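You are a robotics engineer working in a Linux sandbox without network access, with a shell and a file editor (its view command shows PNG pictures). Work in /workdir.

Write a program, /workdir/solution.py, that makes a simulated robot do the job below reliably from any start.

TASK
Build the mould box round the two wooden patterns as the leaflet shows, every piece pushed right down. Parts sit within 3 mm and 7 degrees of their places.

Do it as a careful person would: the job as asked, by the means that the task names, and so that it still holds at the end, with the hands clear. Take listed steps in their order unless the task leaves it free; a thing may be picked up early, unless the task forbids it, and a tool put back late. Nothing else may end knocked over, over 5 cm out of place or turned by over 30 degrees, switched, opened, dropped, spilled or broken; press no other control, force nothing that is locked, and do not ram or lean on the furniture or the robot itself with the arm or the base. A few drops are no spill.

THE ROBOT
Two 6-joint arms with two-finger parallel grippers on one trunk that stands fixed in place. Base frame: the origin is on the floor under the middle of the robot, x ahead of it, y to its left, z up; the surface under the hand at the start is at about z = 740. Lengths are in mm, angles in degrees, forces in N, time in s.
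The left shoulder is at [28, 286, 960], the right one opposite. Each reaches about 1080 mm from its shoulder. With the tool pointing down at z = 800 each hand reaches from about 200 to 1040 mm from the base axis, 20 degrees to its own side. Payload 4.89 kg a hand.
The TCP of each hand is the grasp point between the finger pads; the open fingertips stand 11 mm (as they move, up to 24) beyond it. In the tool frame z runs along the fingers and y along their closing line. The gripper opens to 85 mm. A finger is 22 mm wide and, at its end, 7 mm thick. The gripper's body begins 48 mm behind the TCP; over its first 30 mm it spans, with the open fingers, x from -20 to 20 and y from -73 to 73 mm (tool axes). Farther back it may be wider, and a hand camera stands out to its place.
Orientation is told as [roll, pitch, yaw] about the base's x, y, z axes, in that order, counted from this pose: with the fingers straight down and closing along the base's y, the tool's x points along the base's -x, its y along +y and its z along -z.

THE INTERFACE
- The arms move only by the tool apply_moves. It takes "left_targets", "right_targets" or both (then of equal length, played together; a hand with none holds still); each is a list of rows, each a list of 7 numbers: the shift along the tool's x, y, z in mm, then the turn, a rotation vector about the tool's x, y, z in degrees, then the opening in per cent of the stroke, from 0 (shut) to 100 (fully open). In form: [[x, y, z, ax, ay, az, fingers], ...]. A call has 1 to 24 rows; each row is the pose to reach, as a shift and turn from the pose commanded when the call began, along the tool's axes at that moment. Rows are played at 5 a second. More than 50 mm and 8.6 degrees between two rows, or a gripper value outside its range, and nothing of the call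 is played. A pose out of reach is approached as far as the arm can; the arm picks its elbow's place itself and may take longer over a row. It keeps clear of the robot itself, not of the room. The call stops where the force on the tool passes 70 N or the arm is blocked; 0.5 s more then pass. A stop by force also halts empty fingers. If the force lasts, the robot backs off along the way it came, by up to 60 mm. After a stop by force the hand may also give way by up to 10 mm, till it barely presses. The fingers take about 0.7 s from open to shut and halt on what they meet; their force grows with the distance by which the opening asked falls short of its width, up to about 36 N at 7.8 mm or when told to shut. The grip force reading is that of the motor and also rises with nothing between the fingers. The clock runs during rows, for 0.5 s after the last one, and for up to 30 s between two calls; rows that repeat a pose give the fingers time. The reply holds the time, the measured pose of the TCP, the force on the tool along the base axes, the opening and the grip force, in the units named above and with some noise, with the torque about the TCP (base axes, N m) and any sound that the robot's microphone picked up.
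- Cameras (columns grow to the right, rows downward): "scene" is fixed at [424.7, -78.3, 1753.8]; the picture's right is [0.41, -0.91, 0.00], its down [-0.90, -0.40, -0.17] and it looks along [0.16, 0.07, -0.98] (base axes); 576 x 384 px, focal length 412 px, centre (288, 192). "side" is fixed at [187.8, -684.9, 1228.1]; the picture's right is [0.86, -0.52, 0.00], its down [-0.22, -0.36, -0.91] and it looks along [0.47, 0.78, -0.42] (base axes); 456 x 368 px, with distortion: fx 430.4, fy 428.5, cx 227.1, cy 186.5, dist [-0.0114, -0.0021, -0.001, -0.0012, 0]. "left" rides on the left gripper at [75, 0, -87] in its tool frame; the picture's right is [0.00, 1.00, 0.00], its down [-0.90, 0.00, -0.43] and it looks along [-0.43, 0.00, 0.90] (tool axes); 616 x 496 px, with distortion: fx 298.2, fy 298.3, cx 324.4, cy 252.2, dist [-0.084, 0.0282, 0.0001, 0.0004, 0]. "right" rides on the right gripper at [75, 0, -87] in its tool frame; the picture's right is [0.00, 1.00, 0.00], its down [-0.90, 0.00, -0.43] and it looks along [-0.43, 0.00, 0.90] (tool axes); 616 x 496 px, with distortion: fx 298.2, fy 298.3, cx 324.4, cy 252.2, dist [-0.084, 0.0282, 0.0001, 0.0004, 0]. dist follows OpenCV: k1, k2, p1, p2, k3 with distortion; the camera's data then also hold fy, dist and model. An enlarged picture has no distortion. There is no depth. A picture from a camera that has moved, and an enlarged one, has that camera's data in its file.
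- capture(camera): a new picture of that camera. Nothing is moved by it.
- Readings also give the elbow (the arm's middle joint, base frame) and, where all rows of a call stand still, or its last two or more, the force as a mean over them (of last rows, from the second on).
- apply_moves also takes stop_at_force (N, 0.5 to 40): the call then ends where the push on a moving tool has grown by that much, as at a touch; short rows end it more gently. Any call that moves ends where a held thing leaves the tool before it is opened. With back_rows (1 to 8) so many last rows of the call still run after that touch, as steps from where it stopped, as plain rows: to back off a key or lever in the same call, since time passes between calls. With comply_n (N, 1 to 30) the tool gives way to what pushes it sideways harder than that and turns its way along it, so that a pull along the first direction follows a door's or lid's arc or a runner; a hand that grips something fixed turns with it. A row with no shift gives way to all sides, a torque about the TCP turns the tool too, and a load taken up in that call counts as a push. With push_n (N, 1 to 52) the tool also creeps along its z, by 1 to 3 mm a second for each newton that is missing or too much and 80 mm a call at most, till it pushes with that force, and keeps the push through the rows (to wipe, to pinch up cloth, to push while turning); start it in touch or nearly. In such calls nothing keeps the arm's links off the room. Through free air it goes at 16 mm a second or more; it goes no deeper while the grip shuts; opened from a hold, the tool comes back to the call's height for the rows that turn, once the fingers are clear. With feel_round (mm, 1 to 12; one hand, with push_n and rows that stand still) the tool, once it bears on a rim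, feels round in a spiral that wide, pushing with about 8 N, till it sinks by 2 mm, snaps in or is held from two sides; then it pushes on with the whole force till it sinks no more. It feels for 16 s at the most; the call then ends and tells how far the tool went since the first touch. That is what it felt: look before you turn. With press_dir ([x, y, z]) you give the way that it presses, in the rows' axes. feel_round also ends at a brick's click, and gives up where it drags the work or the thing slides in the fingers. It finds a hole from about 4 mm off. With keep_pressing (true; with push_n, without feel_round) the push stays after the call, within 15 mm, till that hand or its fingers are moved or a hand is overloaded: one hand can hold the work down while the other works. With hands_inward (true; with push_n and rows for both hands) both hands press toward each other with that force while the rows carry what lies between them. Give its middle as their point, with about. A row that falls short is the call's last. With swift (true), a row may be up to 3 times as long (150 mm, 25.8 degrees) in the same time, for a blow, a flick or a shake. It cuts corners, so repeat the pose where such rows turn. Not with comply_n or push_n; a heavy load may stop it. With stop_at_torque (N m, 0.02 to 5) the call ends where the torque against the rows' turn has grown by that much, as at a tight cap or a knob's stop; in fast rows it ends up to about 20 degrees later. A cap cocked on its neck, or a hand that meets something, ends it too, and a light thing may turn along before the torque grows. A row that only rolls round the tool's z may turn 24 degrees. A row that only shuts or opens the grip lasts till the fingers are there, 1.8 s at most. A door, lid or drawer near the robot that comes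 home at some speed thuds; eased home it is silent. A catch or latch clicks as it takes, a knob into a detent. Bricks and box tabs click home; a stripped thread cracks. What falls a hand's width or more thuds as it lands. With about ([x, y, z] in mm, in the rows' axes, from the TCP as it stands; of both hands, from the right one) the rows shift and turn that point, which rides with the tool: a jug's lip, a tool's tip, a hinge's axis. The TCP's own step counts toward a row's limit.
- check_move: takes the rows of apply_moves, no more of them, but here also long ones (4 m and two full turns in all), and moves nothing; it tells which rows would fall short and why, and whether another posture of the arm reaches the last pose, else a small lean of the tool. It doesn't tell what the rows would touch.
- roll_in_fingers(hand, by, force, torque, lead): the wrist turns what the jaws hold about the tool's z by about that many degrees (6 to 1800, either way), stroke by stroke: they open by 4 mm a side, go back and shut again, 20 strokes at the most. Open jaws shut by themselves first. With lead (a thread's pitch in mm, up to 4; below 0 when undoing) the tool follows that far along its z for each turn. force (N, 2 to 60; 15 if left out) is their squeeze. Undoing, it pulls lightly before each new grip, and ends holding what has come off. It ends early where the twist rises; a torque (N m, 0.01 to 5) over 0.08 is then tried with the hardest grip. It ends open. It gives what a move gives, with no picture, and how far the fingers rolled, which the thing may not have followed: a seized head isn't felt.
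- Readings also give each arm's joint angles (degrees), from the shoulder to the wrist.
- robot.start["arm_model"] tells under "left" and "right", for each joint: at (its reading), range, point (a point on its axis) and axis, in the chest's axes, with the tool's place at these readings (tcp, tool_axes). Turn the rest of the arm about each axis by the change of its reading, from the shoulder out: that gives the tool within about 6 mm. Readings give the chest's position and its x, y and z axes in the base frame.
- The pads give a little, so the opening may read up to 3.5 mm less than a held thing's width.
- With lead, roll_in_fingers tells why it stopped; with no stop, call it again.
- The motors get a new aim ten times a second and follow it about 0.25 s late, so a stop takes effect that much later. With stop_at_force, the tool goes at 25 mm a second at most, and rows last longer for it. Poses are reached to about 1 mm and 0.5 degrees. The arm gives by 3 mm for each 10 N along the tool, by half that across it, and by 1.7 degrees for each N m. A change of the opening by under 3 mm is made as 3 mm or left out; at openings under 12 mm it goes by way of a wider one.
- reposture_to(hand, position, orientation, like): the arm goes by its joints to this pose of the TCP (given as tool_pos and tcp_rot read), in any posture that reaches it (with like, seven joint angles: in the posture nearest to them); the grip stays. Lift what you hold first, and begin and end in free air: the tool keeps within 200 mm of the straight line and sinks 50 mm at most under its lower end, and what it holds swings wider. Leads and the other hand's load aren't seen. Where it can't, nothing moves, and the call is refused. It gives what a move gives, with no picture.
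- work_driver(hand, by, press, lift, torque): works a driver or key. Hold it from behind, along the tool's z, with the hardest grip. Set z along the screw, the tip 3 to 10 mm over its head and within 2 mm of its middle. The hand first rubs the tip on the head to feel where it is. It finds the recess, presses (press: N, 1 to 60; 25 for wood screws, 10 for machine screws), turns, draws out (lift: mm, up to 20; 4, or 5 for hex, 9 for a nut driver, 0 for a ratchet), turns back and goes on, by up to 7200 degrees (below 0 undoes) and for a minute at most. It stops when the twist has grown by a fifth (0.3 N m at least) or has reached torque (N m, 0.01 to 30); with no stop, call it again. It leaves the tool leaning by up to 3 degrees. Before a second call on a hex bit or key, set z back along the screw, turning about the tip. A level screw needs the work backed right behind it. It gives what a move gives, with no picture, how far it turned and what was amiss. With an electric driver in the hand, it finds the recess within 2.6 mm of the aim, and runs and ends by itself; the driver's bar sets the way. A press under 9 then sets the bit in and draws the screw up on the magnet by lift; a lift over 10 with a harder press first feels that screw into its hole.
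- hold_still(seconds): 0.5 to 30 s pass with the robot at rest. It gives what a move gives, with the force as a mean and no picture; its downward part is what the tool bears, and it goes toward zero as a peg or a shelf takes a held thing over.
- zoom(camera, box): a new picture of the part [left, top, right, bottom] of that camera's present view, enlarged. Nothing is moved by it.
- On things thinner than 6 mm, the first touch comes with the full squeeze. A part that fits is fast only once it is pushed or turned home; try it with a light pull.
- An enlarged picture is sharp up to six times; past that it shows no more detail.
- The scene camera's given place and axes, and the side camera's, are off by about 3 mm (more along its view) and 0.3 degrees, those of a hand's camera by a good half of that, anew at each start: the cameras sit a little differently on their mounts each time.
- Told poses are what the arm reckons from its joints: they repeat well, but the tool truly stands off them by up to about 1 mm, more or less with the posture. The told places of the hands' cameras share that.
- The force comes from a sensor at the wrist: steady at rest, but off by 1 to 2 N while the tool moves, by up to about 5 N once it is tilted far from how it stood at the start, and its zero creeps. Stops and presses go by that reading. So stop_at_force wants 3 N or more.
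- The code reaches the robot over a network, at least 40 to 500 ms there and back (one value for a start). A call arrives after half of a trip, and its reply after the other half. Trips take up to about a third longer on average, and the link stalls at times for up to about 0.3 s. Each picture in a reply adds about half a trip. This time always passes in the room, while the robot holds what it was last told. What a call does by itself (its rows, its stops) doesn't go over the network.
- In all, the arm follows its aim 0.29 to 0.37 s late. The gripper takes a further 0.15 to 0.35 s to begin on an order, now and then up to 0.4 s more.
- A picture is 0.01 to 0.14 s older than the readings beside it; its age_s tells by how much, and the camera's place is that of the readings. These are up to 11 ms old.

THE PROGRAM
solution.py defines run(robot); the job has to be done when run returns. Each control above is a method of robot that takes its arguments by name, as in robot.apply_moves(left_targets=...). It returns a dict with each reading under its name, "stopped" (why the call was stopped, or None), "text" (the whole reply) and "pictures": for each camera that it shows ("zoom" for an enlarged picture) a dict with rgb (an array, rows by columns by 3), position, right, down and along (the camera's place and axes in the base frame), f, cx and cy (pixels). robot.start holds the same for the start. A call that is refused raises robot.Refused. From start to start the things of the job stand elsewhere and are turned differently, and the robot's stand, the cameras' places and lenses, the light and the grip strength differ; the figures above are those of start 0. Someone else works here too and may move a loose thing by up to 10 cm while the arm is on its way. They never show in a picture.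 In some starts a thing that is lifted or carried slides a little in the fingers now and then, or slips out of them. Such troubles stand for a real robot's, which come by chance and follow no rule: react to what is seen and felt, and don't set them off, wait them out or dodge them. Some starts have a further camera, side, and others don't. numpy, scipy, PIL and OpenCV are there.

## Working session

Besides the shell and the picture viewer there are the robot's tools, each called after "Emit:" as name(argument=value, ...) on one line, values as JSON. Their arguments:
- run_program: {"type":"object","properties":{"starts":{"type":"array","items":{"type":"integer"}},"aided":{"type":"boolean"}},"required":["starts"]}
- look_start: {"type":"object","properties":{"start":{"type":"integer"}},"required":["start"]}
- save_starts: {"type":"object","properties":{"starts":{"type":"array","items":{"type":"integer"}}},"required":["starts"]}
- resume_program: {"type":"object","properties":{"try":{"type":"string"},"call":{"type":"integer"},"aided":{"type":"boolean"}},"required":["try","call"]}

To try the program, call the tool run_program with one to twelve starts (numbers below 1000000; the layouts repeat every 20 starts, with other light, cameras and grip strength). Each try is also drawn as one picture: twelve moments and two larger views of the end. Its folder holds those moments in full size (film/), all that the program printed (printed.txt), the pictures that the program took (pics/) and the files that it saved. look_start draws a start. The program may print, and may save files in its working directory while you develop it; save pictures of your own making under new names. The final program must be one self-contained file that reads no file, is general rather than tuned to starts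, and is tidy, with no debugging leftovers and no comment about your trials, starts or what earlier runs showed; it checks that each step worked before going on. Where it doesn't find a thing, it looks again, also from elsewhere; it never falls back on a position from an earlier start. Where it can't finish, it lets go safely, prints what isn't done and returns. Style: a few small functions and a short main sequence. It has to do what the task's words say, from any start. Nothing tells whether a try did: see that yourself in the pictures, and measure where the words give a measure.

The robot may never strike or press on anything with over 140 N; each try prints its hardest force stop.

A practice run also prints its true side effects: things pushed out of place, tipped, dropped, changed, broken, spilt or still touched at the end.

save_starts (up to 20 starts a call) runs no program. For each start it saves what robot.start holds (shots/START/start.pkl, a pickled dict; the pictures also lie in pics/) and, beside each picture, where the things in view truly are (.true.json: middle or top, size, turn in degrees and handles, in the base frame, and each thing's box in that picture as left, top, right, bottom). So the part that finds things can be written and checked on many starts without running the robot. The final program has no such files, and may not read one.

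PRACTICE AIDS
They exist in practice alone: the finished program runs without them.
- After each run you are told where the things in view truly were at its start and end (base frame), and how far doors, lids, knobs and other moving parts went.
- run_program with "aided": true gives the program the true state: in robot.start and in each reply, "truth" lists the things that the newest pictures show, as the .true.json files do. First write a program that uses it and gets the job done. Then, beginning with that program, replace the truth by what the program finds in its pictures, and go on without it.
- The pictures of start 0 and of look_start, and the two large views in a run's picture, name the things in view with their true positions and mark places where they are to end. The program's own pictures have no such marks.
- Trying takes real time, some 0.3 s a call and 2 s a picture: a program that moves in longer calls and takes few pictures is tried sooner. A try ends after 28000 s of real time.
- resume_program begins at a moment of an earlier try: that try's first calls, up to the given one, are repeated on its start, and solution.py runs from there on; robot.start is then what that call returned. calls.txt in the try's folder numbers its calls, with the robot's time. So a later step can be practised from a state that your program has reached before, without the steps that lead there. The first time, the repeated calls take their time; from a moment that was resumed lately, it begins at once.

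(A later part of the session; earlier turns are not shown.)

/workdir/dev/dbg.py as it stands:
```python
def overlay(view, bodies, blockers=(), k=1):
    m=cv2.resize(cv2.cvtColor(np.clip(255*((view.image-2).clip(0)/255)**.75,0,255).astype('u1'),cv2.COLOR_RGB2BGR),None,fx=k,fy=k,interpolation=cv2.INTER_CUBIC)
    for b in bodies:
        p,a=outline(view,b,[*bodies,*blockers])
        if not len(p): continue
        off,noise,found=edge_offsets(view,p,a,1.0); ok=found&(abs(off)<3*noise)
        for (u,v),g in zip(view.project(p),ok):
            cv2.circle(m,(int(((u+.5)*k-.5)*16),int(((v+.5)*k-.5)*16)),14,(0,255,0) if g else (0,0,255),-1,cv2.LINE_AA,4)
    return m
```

```bash
cd /workdir; for s in 0 1; do sed -n '/PLACE long/,/TROUBLE/p' runs/013_start$s/log.txt | cut -c1-300; done; grep measure runs/013_start*/log.txt | cut -c15-190 | head -12
```

```text
[72 80s] === PLACE long wall left [ 0. 33. 18.]
[73 83s]     l 9  [672.7, 29.8, 950.3] [0.0, -0.1, -83.6] F [-0.7, 0.3, -0.8] T [-0.09, -0.12, 0.0] gap 6.0  
[75 86s]     r 13  [504.2, -170.9, 1002.1] [0.0, -20.1, 49.9] F [1.1, 0.5, -0.4] T [-0.01, 0.15, -0.02] gap 85.2  
[77 88s]   measure 17 base [640.45  25.3  740.47   0.    -0.06 -83.81] hold [ 0.57  0.03  0.38 -0.09  0.44  0.14] part-seat [ -0.16  -0.41 115.22  -0.1    0.4    0.34] cams [-0.42  1.15  0.49  0.03 -0.18 -0.09] [ 0.76  0.42  1.   -0.06  0.04 -0.12] support [0.99 0.97 0.9  0.97]
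[78 89s]     l 4  [673.0, 30.4, 883.4] [0.1, -0.5, -84.1] F [-0.6, 0.3, -0.5] T [-0.09, -0.09, 0.0] gap 6.0  
[79 91s]     l 1 {'stop_at_force': 6} [673.4, 30.3, 847.6] [0.1, -0.5, -84.1] F [-0.7, -0.5, -0.1] T [0.06, -0.11, -0.01] gap 6.0  
[81 93s]   measure 18 base [640.56  25.17 740.59   0.02  -0.11 -83.88] hold [ 1.3  -0.05 -0.36  0.04  0.41  0.08] part-seat [ 0.43  0.29 11.65  0.12  0.02 -0.14] cams [-0.27  1.32  0.22  0.17 -0.26 -0.11] [ 0.51  0.32  1.54 -0.07  0.08 -0.06] support [1.   1.   0.97 1.  ]
[81 93s]   insert home [673.23  30.72 835.95  -0.02  -0.52 -83.96]
[82 94s]     l 2  [673.4, 30.3, 847.4] [0.1, -0.5, -84.1] F [-0.8, -0.5, 0.0] T [0.05, -0.12, 0.0] gap 6.0  
[83 96s]     l 4 {'stop_at_force': 10} [673.5, 31.0, 837.8] [0.1, -0.7, -84.0] F [-2.8, 1.6, 8.6] T [-0.05, 0.05, 0.03] gap 6.0  
[84 98s]     l 2  [672.9, 31.0, 840.2] [0.0, -0.5, -83.9] F [1.0, -0.2, -5.4] T [0.09, -0.05, -0.03] gap 6.0  
[85 99s]     l 2  [673.3, 29.9, 849.1] [-0.1, -0.6, -83.9] F [0.0, -0.3, -1.1] T [0.03, -0.01, -0.02] gap 6.0  
[85 99s] TROUBLE in insert the left hand fell short
[73 87s] === PLACE long wall left [ 0. 33. 18.]
[74 91s]     l 19  [543.3, -15.1, 949.8] [0.2, 0.1, 4.6] F [-0.3, 0.8, -0.8] T [-0.1, -0.01, 0.0] gap 5.9  
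[76 94s]     r 12  [376.0, -216.1, 998.8] [0.0, -20.0, 50.0] F [0.4, -0.1, 0.3] T [0.02, 0.05, -0.03] gap 85.3  
[78 96s]   measure 18 base [ 543.15   18.02  736.25    0.03    0.01 -175.05] hold [ 0.69  0.1   0.25  0.22 -0.08 -0.18] part-seat [ -2.13   0.28 118.79   0.45   0.02  -0.53] cams [ 0.35  1.39 -3.12  0.02 -0.02 -0.02] [-0.72 -1.49  0.59  0.25 -0.24 -0.1 ] support [0.92 0.92 0.82 0.97]
[79 98s]     l 4  [543.6, -14.9, 878.5] [-0.2, -0.2, 4.9] F [-0.5, 0.6, 0.1] T [-0.07, -0.05, 0.02] gap 5.9  
[80 100s]     l 1 {'stop_at_force': 6} [543.5, -15.0, 843.1] [-0.2, -0.2, 4.9] F [0.0, -0.1, -0.1] T [0.02, 0.02, 0.02] gap 5.9  
[82 102s]   measure 19 base [ 543.29   17.84  736.82    0.04   -0.04 -175.05] hold [ 1.15  0.05  0.71  0.21 -0.15 -0.16] part-seat [-1.23  0.03 11.96  0.05 -0.38 -0.21] cams [ 0.61  1.03 -2.49 -0.13 -0.01 -0.03] [-0.76 -1.33  0.54  0.2  -0.25 -0.09] support [1.   1.   0.8  0.99]
[82 102s]   insert home [545.22 -14.82 831.14  -0.25   0.18   5.11]
[83 104s]     l 2  [543.7, -14.8, 841.8] [-0.2, -0.1, 4.9] F [-0.3, 0.2, -0.1] T [-0.02, -0.03, 0.01] gap 5.9  
[84 106s]     l 4 {'stop_at_force': 10} [545.5, -14.8, 836.5] [-0.3, 0.1, 4.9] F [4.5, 0.0, -3.3] T [-0.11, -0.14, 0.05] gap 5.9 stopped in row 4 (left hand): the force on the tool changed by as much 
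[85 107s]     l 2  [543.4, -15.5, 844.0] [-0.3, 0.0, 4.9] F [0.0, 0.3, -0.9] T [-0.02, 0.0, 0.0] gap 5.9  
[86 109s]     l 2  [544.4, -14.7, 841.8] [-0.3, 0.5, 5.3] F [-0.4, -0.8, 0.2] T [0.0, -0.09, -0.03] gap 5.9  
[87 111s]     l 4 {'stop_at_force': 10} [546.0, -14.9, 835.8] [-0.3, 0.9, 5.3] F [2.5, -1.1, 0.4] T [-0.06, 0.22, -0.04] gap 5.9 stopped in row 4 (left hand): the force on the tool changed by as much 
[88 113s]     l 2  [544.2, -14.9, 843.6] [0.0, -0.2, 5.3] F [0.1, 0.3, -0.8] T [-0.03, 0.03, 0.0] gap 5.9  
[89 115s]     l 4 {'stop_at_force': 10} [545.5, -15.0, 836.2] [-0.2, 0.1, 5.2] F [4.5, -0.9, -0.6] T [-0.12, 0.28, -0.02] gap 5.9 stopped in row 4 (left hand): the force on the tool changed by as much 
[90 117s]     l 2  [544.3, -14.9, 843.5] [-0.1, -0.4, 5.3] F [-0.4, 0.4, -0.6] T [-0.03, -0.05, -0.01] gap 5.9  
[91 120s]     l 4 {'stop_at_force': 10} [545.1, -14.9, 836.3] [-0.3, -0.2, 5.2] F [2.3, 0.0, -0.3] T [-0.08, 0.16, 0.01] gap 5.9 stopped in row 4 (left hand): the force on the tool changed by as much 
[92 122s]     l 2  [544.1, -14.9, 841.3] [-0.2, 0.4, 5.1] F [0.8, -0.5, -3.9] T [-0.06, 0.01, -0.04] gap 5.9  
[93 124s]     l 4 {'stop_at_force': 10} [544.8, -15.2, 835.7] [-0.1, 0.2, 5.1] F [0.0, -0.5, 0.0] T [-0.01, -0.2, -0.01] gap 5.9 stopped in row 4 (left hand): the force on the tool changed by as much 
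[94 126s]     l 2  [544.0, -14.7, 841.1] [-0.4, 0.5, 5.0] F [-0.1, -1.9, -4.9] T [-0.21, 0.12, -0.1] gap 5.9  
[95 129s]     l 4 {'stop_at_force': 10} [544.9, -14.9, 835.8] [-0.3, 0.1, 5.1] F [0.5, -0.3, -0.9] T [-0.07, -0.05, 0.04] gap 5.9 stopped in row 4 (left hand): the force on the tool changed by as much 
[96 131s]     l 2  [544.7, -14.9, 840.7] [-0.3, 0.3, 5.1] F [-0.3, -0.6, -4.8] T [-0.01, 0.17, -0.01] gap 5.9  
[97 134s]     l 4 {'stop_at_force': 10} [545.7, -14.9, 835.6] [-0.3, 0.0, 5.1] F [0.8, -0.1, 0.3] T [-0.08, 0.31, 0.0] gap 5.9 stopped in row 4 (left hand): the force on the tool changed by as much 
[98 136s]     l 2  [543.6, -14.9, 841.7] [-0.3, 0.1, 5.1] F [1.0, -0.8, -4.1] T [0.02, 0.13, -0.03] gap 5.9  
[99 138s]     l 4 {'stop_at_force': 10} [544.6, -15.0, 835.8] [-0.3, 0.0, 5.1] F [0.0, 0.0, -0.2] T [-0.07, -0.13, 0.02] gap 5.9 stopped in row 4 (left hand): the force on the tool changed by as much 
[100 140s]     l 2  [544.8, -14.9, 840.3] [-0.3, 0.9, 5.1] F [0.4, -0.2, -6.1] T [-0.1, 0.17, -0.03] gap 5.9  
[101 142s]     l 2  [545.9, -14.2, 844.5] [0.0, -0.3, 5.1] F [-0.1, -0.1, -0.9] T [0.02, 0.0, 0.0] gap 5.9  
[101 142s] TROUBLE in insert the left hand fell short
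0/log.txt:[21 23s]   measure 5 base [641.09  24.   739.41  -0.05  -0.08 -83.94] hold [ 3.26  0.03 -2.61 -0.54 -0.52  0.01] part-seat [ -2.68   4.24 112.72  -0.47  -0.47   0.15]
0/log.txt:[25 27s]   measure 6 base [639.96  26.7  740.56  -0.05   0.01 -83.83] hold [-0.88 -0.18  0.4  -0.33  0.23  0.  ] part-seat [-3.58 -3.37 15.65 -0.04  0.87  0.03] cams 
0/log.txt:[49 52s]   measure 10 base [640.19  26.15 740.24  -0.06  -0.04 -83.75] hold [ 0.78 -0.14 -1.34  0.28 -0.31 -0.03] part-seat [  0.16   0.16 113.2    0.32  -0.07  -0.17
0/log.txt:[53 57s]   measure 11 base [640.31  26.24 740.4   -0.05  -0.03 -83.82] hold [ 0.76 -0.12 -1.22  0.29 -0.55 -0.01] part-seat [ 0.33 -0.23 13.57  0.02 -0.2  -0.09] cams
0/log.txt:[77 88s]   measure 17 base [640.45  25.3  740.47   0.    -0.06 -83.81] hold [ 0.57  0.03  0.38 -0.09  0.44  0.14] part-seat [ -0.16  -0.41 115.22  -0.1    0.4    0.34
0/log.txt:[81 93s]   measure 18 base [640.56  25.17 740.59   0.02  -0.11 -83.88] hold [ 1.3  -0.05 -0.36  0.04  0.41  0.08] part-seat [ 0.43  0.29 11.65  0.12  0.02 -0.14] cams
1/log.txt:[21 25s]   measure 6 base [ 542.34   18.18  736.73    0.06   -0.01 -175.01] hold [-0.07 -0.12  0.93  0.09  0.34  0.06] part-seat [ 10.4    1.79 119.49   0.19   0.2   
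1/log.txt:[25 31s]   measure 7 base [ 542.27   17.92  737.17    0.1    -0.05 -174.99] hold [-0.14 -0.06  0.71  0.14  0.38  0.06] part-seat [ 0.15  0.28 13.96  0.29  0.17 -0.05]
1/log.txt:[50 58s]   measure 11 base [ 541.17   18.22  736.82    0.02   -0.05 -174.97] hold [-0.8   0.12 -0.2   0.64  0.33 -0.02] part-seat [ -0.24   1.5  118.56   0.89   0.25 
1/log.txt:[54 62s]   measure 12 base [ 541.91   18.06  736.62    0.07   -0.07 -175.03] hold [-0.08  0.03 -0.55  0.76  0.22  0.03] part-seat [ 0.67  0.16 13.9   0.44 -0.11  0.36
1/log.txt:[78 96s]   measure 18 base [ 543.15   18.02  736.25    0.03    0.01 -175.05] hold [ 0.69  0.1   0.25  0.22 -0.08 -0.18] part-seat [ -2.13   0.28 118.79   0.45   0.02 
1/log.txt:[82 102s]   measure 19 base [ 543.29   17.84  736.82    0.04   -0.04 -175.05] hold [ 1.15  0.05  0.71  0.21 -0.15 -0.16] part-seat [-1.23  0.03 11.96  0.05 -0.38 -0.2
```

```bash
cd /workdir; grep "measure 5 " runs/013_start0/log.txt | cut -c150-; python3 - <<'E'
import cv2,numpy as np,glob
a=[cv2.imread(glob.glob(f'/workdir/runs/013_start{s}/dbg_{n:03d}*')[0]) for s,n in((0,5),(0,18),(1,19))]
cv2.imwrite('/tmp/m.png',np.vstack(a))
E
```

```text
47  -0.47   0.15] cams [-0.47  0.29 -2.07  0.05  0.03  0.13] [-0.22 -0.45  1.36 -0.09  0.02 -0.01] support [0.6  0.7  0.88 0.97]
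```

View /tmp/m.png

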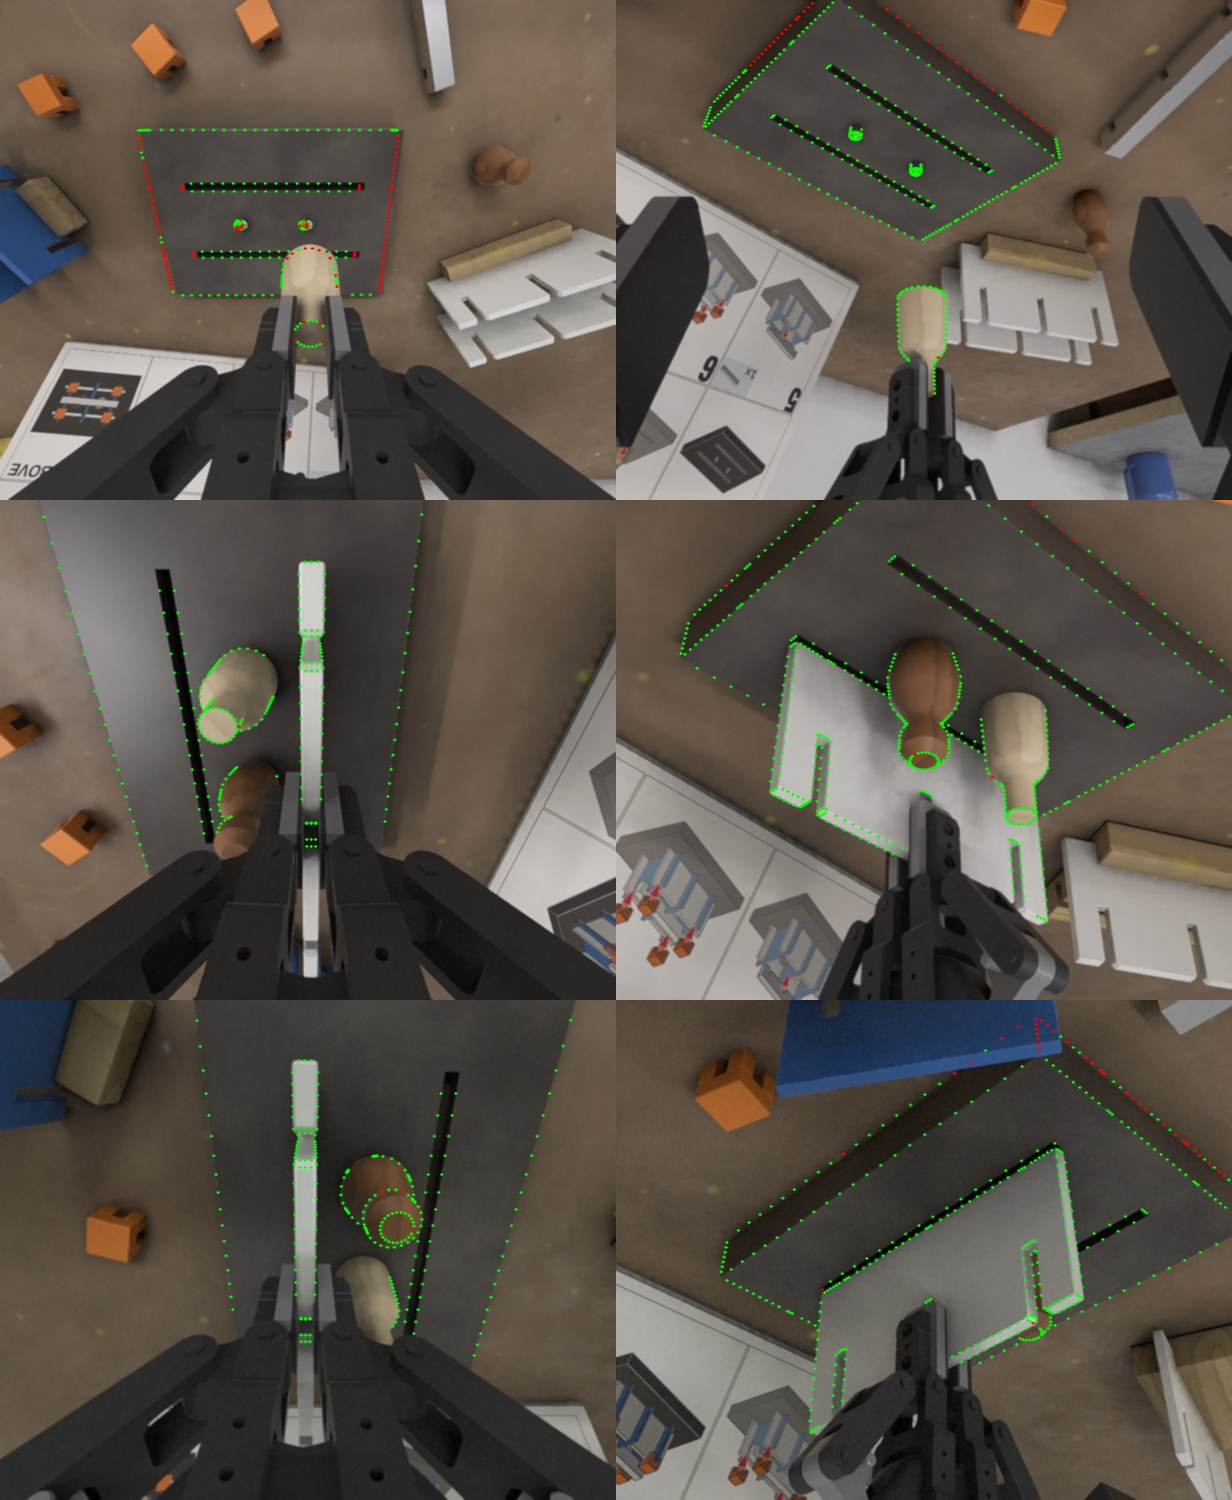

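```bash
cd /workdir; ls; ls runs; cat build.sh; cat dev/vision.py
```

```text
build.sh
dev
mont.py
pics
runs
shots
solution.py
start0
002_start0
003_start0
004_start1
005_start0
006_start0
007_start0
008_start0
008_start5
009_start0
009_start1
009_start2
009_start3
009_start4
009_start5
009_start6
009_start7
009_start8
009_start9
011_start0
012_start0
013_start0
013_start1
#!/bin/bash
# build.sh [extra files]: development build with hooks; build.sh final: the clean program
cd /workdir
if [ "$1" = final ]; then cat dev/vision.py dev/main.py > solution.py; else cat dev/vision.py dev/main.py dev/dbg.py dev/hooks.py "$@" > solution.py; fi
python3 -c "import solution" && wc -l solution.py; rm -f log.txt
"""Builds the mould box of the leaflet: patterns, long walls, cross walls, bar, corner locks.

Things are found by their colour and measured by fitting their edges to the pictures. One hand
works while the other hand's camera watches from the side. Lengths are in mm, angles in degrees.
"""
from collections import namedtuple
from copy import copy
from functools import lru_cache, reduce
from itertools import chain, islice, product

import cv2
import numpy as np
from scipy.spatial import ConvexHull
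from scipy.spatial.transform import Rotation

TABLE = 740         # height of the table top
BASE_TOP = 26       # thickness of the base
SLOT = 6.8          # width of all slots and grooves
TIP = 24            # how far the shut fingertips stand beyond the TCP
EDGE_STEP = 2.5     # least change of colour per pixel that counts as an edge


# ---------------------------------------------------------------- poses

def pose(shift=(0, 0, 0), turn=(0, 0, 0)):
    """A 4 x 4 pose from a shift and a rotation vector."""
    matrix = np.eye(4)
    matrix[:3, :3] = Rotation.from_rotvec(turn, degrees=True).as_matrix()
    matrix[:3, 3] = shift
    return matrix


def flat(x=0, y=0, z=0, yaw=0):
    return pose((x, y, z), (0, 0, yaw))


def shifted(matrix, x=0, y=0, z=0):
    return flat(x, y, z) @ matrix


def between(start, end):
    """Shift and rotation vector from one pose to another, in the first one's axes."""
    step = np.linalg.inv(start) @ end
    return np.r_[step[:3, 3], Rotation.from_matrix(step[:3, :3]).as_rotvec(degrees=True)]


def transform(matrix, points):
    return points @ matrix[:3, :3].T + matrix[:3, 3]


def unit(vectors):
    return vectors / (np.linalg.norm(vectors, axis=-1, keepdims=True) + 1e-12)


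def dot(a, b):
    return (a * b).sum(-1, keepdims=True)


def grid(*axes):
    return np.array(list(product(*axes)), float)


# ---------------------------------------------------------------- shapes

class Shape:
    """A union of convex solids, with sample points along its edges."""

    def __init__(self, solids, bevel=0.0):
        hulls = [ConvexHull(solid) for solid in solids]
        self.planes = [np.unique(hull.equations.round(6), axis=0) for hull in hulls]
        self.solids, self.corners, self.bevel = solids, np.vstack(solids), bevel
        self.size = np.ptp(self.corners, axis=0)
        samples = np.array([sample for hull in hulls for sample in self.edge_samples(hull)])
        points, first, second = samples.transpose(1, 0, 2)
        bare = [self.distance(points + 0.05 * a - 0.3 * unit(b - dot(a, b) * a)) > 0
                for a, b in ((first, second), (second, first))]
        self.points, self.first, self.second = samples[bare[0] & bare[1]].transpose(1, 0, 2)

    @staticmethod
    def edge_samples(hull):
        """Yields a point on an edge and the normals of its two faces, the upper one first."""
        for face, corner in product(range(len(hull.simplices)), range(3)):
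            other = hull.neighbors[face, corner]
            normals = sorted(hull.equations[[face, other], :3], key=lambda normal: -normal[2])
            if face < other and normals[0] @ normals[1] < 0.9999:
                a, b = hull.points[np.delete(hull.simplices[face], corner)]
                length = np.linalg.norm(b - a)
                count = 1 if length < 4.5 else int(1.5 * np.sqrt(length))
                for k in range(count):
                    yield a + (b - a) * (k + 1) / (count + 1), *normals

    def distance(self, points):
        """How far each point lies outside, at least; below zero inside."""
        return np.min([(points @ p[:, :3].T + p[:, 3]).max(1) for p in self.planes], axis=0)

    def hides(self, points, eye, margin):
        """Which points the shape, grown by margin, hides from the eye."""
        hidden = np.zeros(len(points), bool)
        for planes in self.planes:
            at_eye = planes[:, :3] @ eye + planes[:, 3] - margin
            if at_eye.max() > 0:
                at_point = points @ planes[:, :3].T + planes[:, 3] - margin
                cross = at_point / (at_point - at_eye + 1e-9)
                enter = np.where(at_point > 0, np.where(at_eye > 0, 2, cross), 0).max(1)
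                hidden |= enter < np.where(at_eye > 0, cross, 1).min(1)
        return hidden


def comb(length, thickness, height, slots, depth, chamfer, slots_up):
    """The solids of a plate with slots cut in from its top or its foot."""
    sides = (-thickness / 2, thickness / 2)
    stops = [-length / 2, *(x + side * SLOT / 2 for x in slots for side in (-1, 1)), length / 2]
    solids = [grid(span, sides, (0, height - depth)) for span in zip(stops[1:-1:2], stops[2::2])]
    for span in zip(stops[::2], stops[1::2]):
        tip = [x if abs(x) == length / 2 else x + way * chamfer for x, way in zip(span, (1, -1))]
        solids.append(np.vstack([grid(span, sides, (0, height - chamfer)), grid(tip, sides, [height])]))
    return solids if slots_up else [solid * (1, 1, -1) + (0, 0, height) for solid in solids]


def turned(*profiles, x=0):
    """The solids of a turned thing, from convex runs of (radius, height)."""
    angles = np.radians(np.arange(0, 360, 15))
    return [np.array([(x + r * np.cos(a), r * np.sin(a), z) for r, z in profile for a in angles])
            for profile in profiles]


def base_solids():
    solids = [grid((-110, 110), (-29.6, 29.6), (0, BASE_TOP))]
    for side in (-1, 1):
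        groove = (side * 29.6, side * 36.4)
        solids += [grid((-110, 110), (side * 36.4, side * 80), (0, BASE_TOP)),
                   grid((-80.4, 80.4), groove, (0, BASE_TOP - 8)),
                   grid((80.4, 110), groove, (0, BASE_TOP)), grid((-110, -80.4), groove, (0, BASE_TOP)),
                   *turned([(4, BASE_TOP), (4, 34.7), (2.8, 36)], x=30 * side)]
    return solids


@lru_cache
def gripper_shape(gap):
    """The hand in its tool frame, with the fingers gap apart."""
    y, tip = gap / 2, np.interp(gap, (24, 34, 51, 85), (TIP, 23.5, 21, 11))
    finger = [grid((-11, 11), (y, y + 7), (tip - 38, tip)),
              grid((-7.5, 7.5), (y, y + 14), (tip - 44, tip - 6.5)),
              np.vstack([grid((-14, 14), (y, y + 14), [tip - 38]), grid((-9, 9), [y + 33], [tip - 46]),
                         grid((-20, 20), (6, 66 + y / 5), (-66, -90))])]
    return Shape(finger + [solid * (1, -1, 1) for solid in finger] + [
        grid((-20, 20), (-25, 25), (-48, -90)), grid((-56, 38), (-42, 42), (-72, -150)),
        grid((38, 102), (-18, 18), (-74, -120)), grid((-60, 60), (-60, 60), (-150, -300))])


SHAPES = {
    'base': Shape(base_solids(), 0.2),
    'bottle': Shape(turned([(15, 0), (16, 1), (14.5, 32.5), (12.5, 35.7), (9.5, 38.5)],
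                           [(9.5, 38.5), (6.8, 43.5)], [(6.8, 43.5), (6.8, 60)])),
    'skittle': Shape(turned([(13, 0), (16.5, 15.5), (15, 27.5), (8, 38)], [(8, 38), (7.6, 42)],
                            [(7.6, 42), (10.4, 47.5), (10.4, 55), (6, 60)])),
    'long wall': Shape(comb(160, 6, 78, (-60, 0, 60), 35, 1.6, True), 0.5),
    'cross wall': Shape(comb(100, 6, 70, (-33, 33), 35.5, 1.5, False), 0.5),
    'bar': Shape(comb(150, 16, 22, (-60, 0, 60), 10, 1.2, False), 0.3),
    'lock': Shape([grid((-12, 12), (-12, 12), (12, 22))]
                  + [grid((3.4 * x, 12 * x), (3.4 * y, 12 * y), (0, 12)) for x, y in grid((-1, 1), (-1, 1))], 0.8),
    'long rack': Shape([grid((-60, 60), (-45, 45), (0, 22))]),
    'cross rack': Shape([grid((-70, 70), (-26, 26), (0, 22))]),
    'leaflet': Shape([np.vstack([grid((-210, 210), (-17, 176), [0]), grid((-210, 210), [133], [263])])]),
}
TURNS = {'leaflet': range(-135, -45, 2), 'lock': range(0, 90, 6), 'bottle': [0], 'skittle': [0]}

# Colour as logarithms relative to the table's: least and most of brightness, red / green, blue / green.
GREY, WOOD = ((0.15, -0.33, 0.08), (2, -0.07, 0.38)), ((-0.9, -0.16, -0.3), (0.5, -0.02, -0.02))
COLOURS = {
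    'base': ((-2.5, -0.25, 0.07), (-0.02, -0.02, 0.3)),
    'bottle': ((0.27, -0.15, -0.1), (1.5, 0.01, 0.09)),
    'skittle': ((-1.5, 0.12, -0.42), (0.1, 0.38, -0.04)),
    'cross wall': ((-2, -2, 0.36), (1, -0.2, 2)),
    'lock': ((-1.2, 0.33, -2), (1, 2, -0.42)),
    'leaflet': ((0.45, -0.33, -0.08), (2, 0.06, 0.38)),
    'long wall': GREY, 'bar': GREY, 'long rack': WOOD, 'cross rack': WOOD,
}

ON_TABLE = (500, 500, 1, 0.1, 0.1, 500)      # slack of a standing thing's shift and turn
NEARBY = [flat(x, y) for x, y in ((0, 0), (4, 4), (4, -4), (-4, 4), (-4, -4))]


class Link:
    """One pose in a chain of poses. Fitting moves it in place, away from its rest."""

    def __init__(self, matrix):
        self.matrix = self.rest = matrix


class Chain:
    """Something that stands at the product of its links."""

    def __init__(self, *links):
        self.links = [link if isinstance(link, Link) else Link(link) for link in links]

    @property
    def pose(self):
        return reduce(np.matmul, [link.matrix for link in self.links])


class Body(Chain):
    def __init__(self, kind, *links, shape=None):
        super().__init__(*links)
        self.kind, self.shape = kind, shape or SHAPES[kind]

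    def local(self, points):
        return transform(np.linalg.inv(self.pose), points)

    @property
    def corners(self):
        return transform(self.pose, self.shape.corners)


def clearance(body, others):
    """The least gap between a body and the others."""
    pairs = [pair for other in others for pair in ((body, other), (other, body))]
    return min([a.shape.distance(a.local(transform(b.pose, b.shape.points))).min() for a, b in pairs],
               default=np.inf)


# ---------------------------------------------------------------- pictures

def camera_pose(picture):
    axes = np.column_stack([picture['right'], picture['down'], picture['along']])
    return pose(picture['position'], Rotation.from_matrix(axes).as_rotvec(degrees=True))


class View(Chain):
    """A picture with its camera. Its first link is the told pose of the camera."""

    def __init__(self, picture, *links, table=None):
        super().__init__(camera_pose(picture), *links)
        self.image = cv2.GaussianBlur(picture['rgb'].astype(np.float32), (0, 0), 0.8) + 2
        self.f, self.centre = picture['f'], np.array([picture['cx'], picture['cy']]) - 0.5
        self.size = np.array(self.image.shape[1::-1])
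        self.table = table

    def project(self, points):
        local = transform(np.linalg.inv(self.pose), points)
        return self.centre + self.f * local[..., :2] / np.maximum(local[..., 2:], 1)

    def onto(self, pixels, height):
        """Where the rays through these pixels meet a level plane."""
        rays = np.c_[(pixels - self.centre) / self.f, np.ones(len(pixels))] @ self.pose[:3, :3].T
        return self.pose[:3, 3] + rays * (height - self.pose[2, 3]) / np.minimum(rays[:, 2:], -1e-3)

    def shows(self, pixels):
        return ((pixels > 2) & (pixels < self.size - 3)).all(-1)

    def at(self, image, pixels):
        whole = np.clip(np.rint(pixels), 0, self.size - 1).astype(int)
        return image[whole[..., 1], whole[..., 0]]

    def likeness(self, kind):
        """How well each pixel has this kind's colour, from 0 to 1."""
        red, green, blue = np.log(self.image / self.table).transpose(2, 0, 1)
        colour, (least, most) = np.dstack([green, red - green, blue - green]), COLOURS[kind]
        return np.clip(0.5 + (np.minimum(colour - least, most - colour) / (0.4, 0.06, 0.06)).min(2), 0, 1)

    def cover(self, bodies):
        """The pixels that these bodies take up."""
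        covered = np.zeros(self.image.shape[:2], np.uint8)
        for body in bodies:
            eye = np.r_[body.local(self.pose[:3, 3]), 1]
            for solid, planes in zip(body.shape.solids, body.shape.planes):
                if (planes @ eye).max() > 0:
                    corners = (16 * self.project(transform(body.pose, solid))).astype(np.int32)
                    cv2.fillConvexPoly(covered, cv2.convexHull(corners), 1, shift=4)
        return covered

    def shrunk(self, factor):
        small = copy(self)
        small.image = cv2.resize(self.image, None, fx=1 / factor, fy=1 / factor, interpolation=cv2.INTER_AREA)
        small.f, small.centre = self.f / factor, (self.centre + 0.5) / factor - 0.5
        small.size = np.array(small.image.shape[1::-1])
        return small


def outline(view, body, blockers=()):
    """The edge points of a body that a view shows, and the outward direction across each."""
    shape, eye = body.shape, body.local(view.pose[:3, 3])
    first, second, rays = shape.first, shape.second, unit(eye - shape.points)
    faces = np.c_[dot(first, rays), dot(second, rays)]
    rim = faces.prod(1, keepdims=True) < 0
    keep = rim[:, 0] | (faces.min(1) > 0.03) & (dot(first, second)[:, 0] < 0.75)
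    across = unit(np.cross(np.cross(first, second), rays))
    across *= np.sign(dot(across, np.where(rim, first + second, second - first)))
    outward = np.where(rim, across, unit(first + second))
    points = shape.points + shape.bevel * (outward - (first + second) / (1 + dot(first, second)))
    keep[keep] = ~shape.hides(shape.points[keep], eye, -0.02)
    points, across = transform(body.pose, points[keep]), across[keep] @ body.pose[:3, :3].T
    keep = view.shows(view.project(points))
    for other in blockers:
        if other is not body:
            keep[keep] = ~other.shape.hides(other.local(points[keep]), other.local(view.pose[:3, 3]), 1.0)
    return points[keep], across[keep]


def edge_offsets(view, points, across, reach):
    """How far across each point the picture has its edge, how well that is known, and if it has one."""
    pixels = view.project(points)
    way = view.project(points + across) - pixels
    scale = np.linalg.norm(way, axis=1)
    way, reach = way / scale[:, None], np.maximum(reach * scale, 1.5)[:, None]
    steps = np.arange(-np.ceil(reach.max()) - 2, np.ceil(reach.max()) + 2.1, 0.5)
    line = pixels[:, None] + steps[:, None] * way[:, None]
    strip = [(line + side * way[:, None, ::-1] * (1, -1)).astype(np.float32) for side in (-1.5, 0, 1.5)]
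    colours = np.mean([cv2.remap(view.image, part, None, cv2.INTER_CUBIC, borderMode=cv2.BORDER_REPLICATE)
                       for part in strip], axis=0)
    slope = np.linalg.norm(colours[:, 2:] - colours[:, :-2], axis=2)
    before, here, after, steps = slope[:, :-2], slope[:, 1:-1], slope[:, 2:], steps[2:-2]
    peaks = (here >= before) & (here > after) & (here > EDGE_STEP) & (abs(steps) <= reach)
    best = np.arange(len(points)), np.argmax(peaks * np.sqrt(here) * np.exp(-(steps / reach) ** 2), axis=1)
    bend = np.minimum(before[best] - 2 * here[best] + after[best], -1e-6)
    offsets = steps[best[1]] + 0.25 * (before[best] - after[best]) / bend
    return offsets / scale, np.hypot(0.15, 0.35 / scale), peaks[best]


def leverage(points, across, thing, free):
    """How the points move across their edges with each free link of a body or view."""
    effect, frame = np.zeros((len(points), len(free), 6)), np.eye(4)
    for link in thing.links:
        frame = frame @ link.matrix
        if link in free:
            way = across @ frame[:3, :3]
            arm = transform(np.linalg.inv(frame), points)
            effect[:, list(free).index(link)] = np.c_[way, np.radians(np.cross(arm, way))]
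    return effect.reshape(len(points), 6 * len(free))


def fit(views, bodies, free, reaches, blockers=()):
    """Moves the free links, each within its six slacks, till the bodies' edges lie on those seen."""
    stiffness = 1 / np.maximum(np.concatenate(list(free.values())), 1e-3) ** 2
    for reach in reaches:
        moved = np.concatenate([between(link.rest, link.matrix) for link in free])
        rows = [np.zeros((0, 2 + len(moved)))]
        for view, body in product(views, bodies):
            points, across = outline(view, body, [*bodies, *blockers])
            if len(points):
                offsets, noise, found = edge_offsets(view, points, across, reach)
                effect = leverage(points, across, body, free) - leverage(points, across, view, free)
                rows.append(np.c_[offsets, noise, effect][found])
        rows = np.vstack(rows)
        offsets, noise, effect, step = rows[:, 0], rows[:, 1], rows[:, 2:], 0 * moved
        for _ in range(8):
            weights = (1 + ((offsets - effect @ step) / np.maximum(reach / 3, 1.5 * noise)) ** 2) ** -2 / noise ** 2
            step = np.linalg.solve(effect.T @ (effect * weights[:, None]) + np.diag(stiffness),
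                                   effect.T @ (weights * offsets) - stiffness * moved)
        for link, change in zip(free, step.reshape(-1, 6)):
            link.matrix = link.matrix @ pose(change[:3], change[3:])


def support(view, body, blockers=()):
    """The share of a body's edge points at which the picture has an edge."""
    points, across = outline(view, body, blockers)
    if len(points) < 8:
        return 0.0
    offsets, noise, found = edge_offsets(view, points, across, 1.0)
    return np.mean(found & (abs(offsets) < 3 * noise))


def settle(views, body, starts, slack, reaches, blockers):
    """Fits a body's last link from several starts and keeps the best fit. Gives its support."""
    link, first, fits = body.links[-1], body.links[-1].matrix, []
    for start in starts:
        link.matrix = first @ start
        fit(views, [body], {link: slack}, reaches, blockers)
        fits.append((np.mean([support(view, body, blockers) for view in views]), link.matrix))
        if fits[-1][0] > 0.9:
            break
    best, link.matrix = max(fits, key=lambda result: result[0])
    return best


def grown(mask, pixels):
    return cv2.dilate(mask, cv2.getStructuringElement(cv2.MORPH_ELLIPSE, (2 * pixels + 1,) * 2))


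def match(view, likeness, box, body, pixel):
    """Slides a body's silhouette so that one pixel of it covers the box. Gives how much better the
    colour suits inside than round it at the best place, and where that pixel is then."""
    inside = view.cover([body])
    ring, inside = grown(inside, 2) - inside, inside * (1 + 3 * grown(1 - inside, 3))
    if not ring.any():
        return 0, pixel
    x, y, w, h = cv2.boundingRect(ring)
    stencil = (inside / inside.sum() - ring / ring.sum())[y:y + h, x:x + w].astype(np.float32)
    padded = cv2.copyMakeBorder(likeness, h, h, w, w, cv2.BORDER_REPLICATE)
    u, v = box[:2] + (w, h) - (pixel - (x, y)).clip(0, (w, h))
    ratings = cv2.matchTemplate(padded[v:v + box[3] + h - 1, u:u + box[2] + w - 1], stencil, cv2.TM_CCORR)
    _, best, _, place = cv2.minMaxLoc(ratings)
    return best, box[:2] + place


def search(view, likeness, box, kind, foot):
    """The place in a box of pixels and the turn at which a thing suits best: the rating and the body."""
    pixel, level = box[:2] + box[2:] // 2, foot + min(SHAPES[kind].size[2] / 2, 30)
    for _ in range(3):
        place = view.onto(pixel[None], level)[0, :2]
        hits = [(*match(view, likeness, box, Body(kind, flat(*place, foot, yaw)), pixel), yaw)
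                for yaw in TURNS.get(kind, range(0, 180, 3))]
        (rating, pixel, yaw), last = max(hits, key=lambda hit: hit[0]), pixel
        if abs(pixel - last).max() < 4:
            break
    return rating, Body(kind, flat(*view.onto(pixel[None], level)[0, :2], foot, yaw))


def find(view, kind, known):
    """Yields what may be things of a kind in a view, besides the known ones, the likeliest first."""
    size, foot = SHAPES[kind].size, TABLE + 6 * ('wall' in kind)
    pixel = np.linalg.norm(view.onto(view.size[None] / 2, foot) - view.pose[:3, 3]) / view.f
    factor = max(1, round(max(size[0] / 90, 0.8) / pixel))
    small, step, hits = view.shrunk(factor), factor * pixel, []
    likeness = (small.likeness(kind) * (1 - grown(small.cover(known), 1))).astype(np.float32)
    mask = cv2.morphologyEx((likeness > 0.4).astype(np.uint8), cv2.MORPH_OPEN, np.ones((2, 2)))
    places = small.onto(np.argwhere(mask)[:, ::-1], TABLE)
    mask[mask > 0] = (abs(places[:, :2] - (600, 0)) < (370, 550)).all(1)
    mask = grown(mask, 2)
    for blob in cv2.findContours(mask, cv2.RETR_EXTERNAL, cv2.CHAIN_APPROX_NONE)[0]:
        if cv2.contourArea(blob) * step ** 2 > size[0] * max(size[1], 20) / 4:
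            hits.append(search(small, likeness, np.array(cv2.boundingRect(blob)), kind, foot))
    for rating, body in sorted(hits, key=lambda hit: -hit[0]):
        if rating > 0.3:
            settle([view], body, NEARBY, ON_TABLE, step * np.array([3, 2, 1.5, 1, 0.7]), known)
            yield body


def table_colour(picture):
    view = View(picture)
    pixels = view.project(grid(range(350, 800, 15), range(-450, 450, 15), [TABLE]))
    return np.median(view.at(view.image, pixels[view.shows(pixels)]), axis=0)
```

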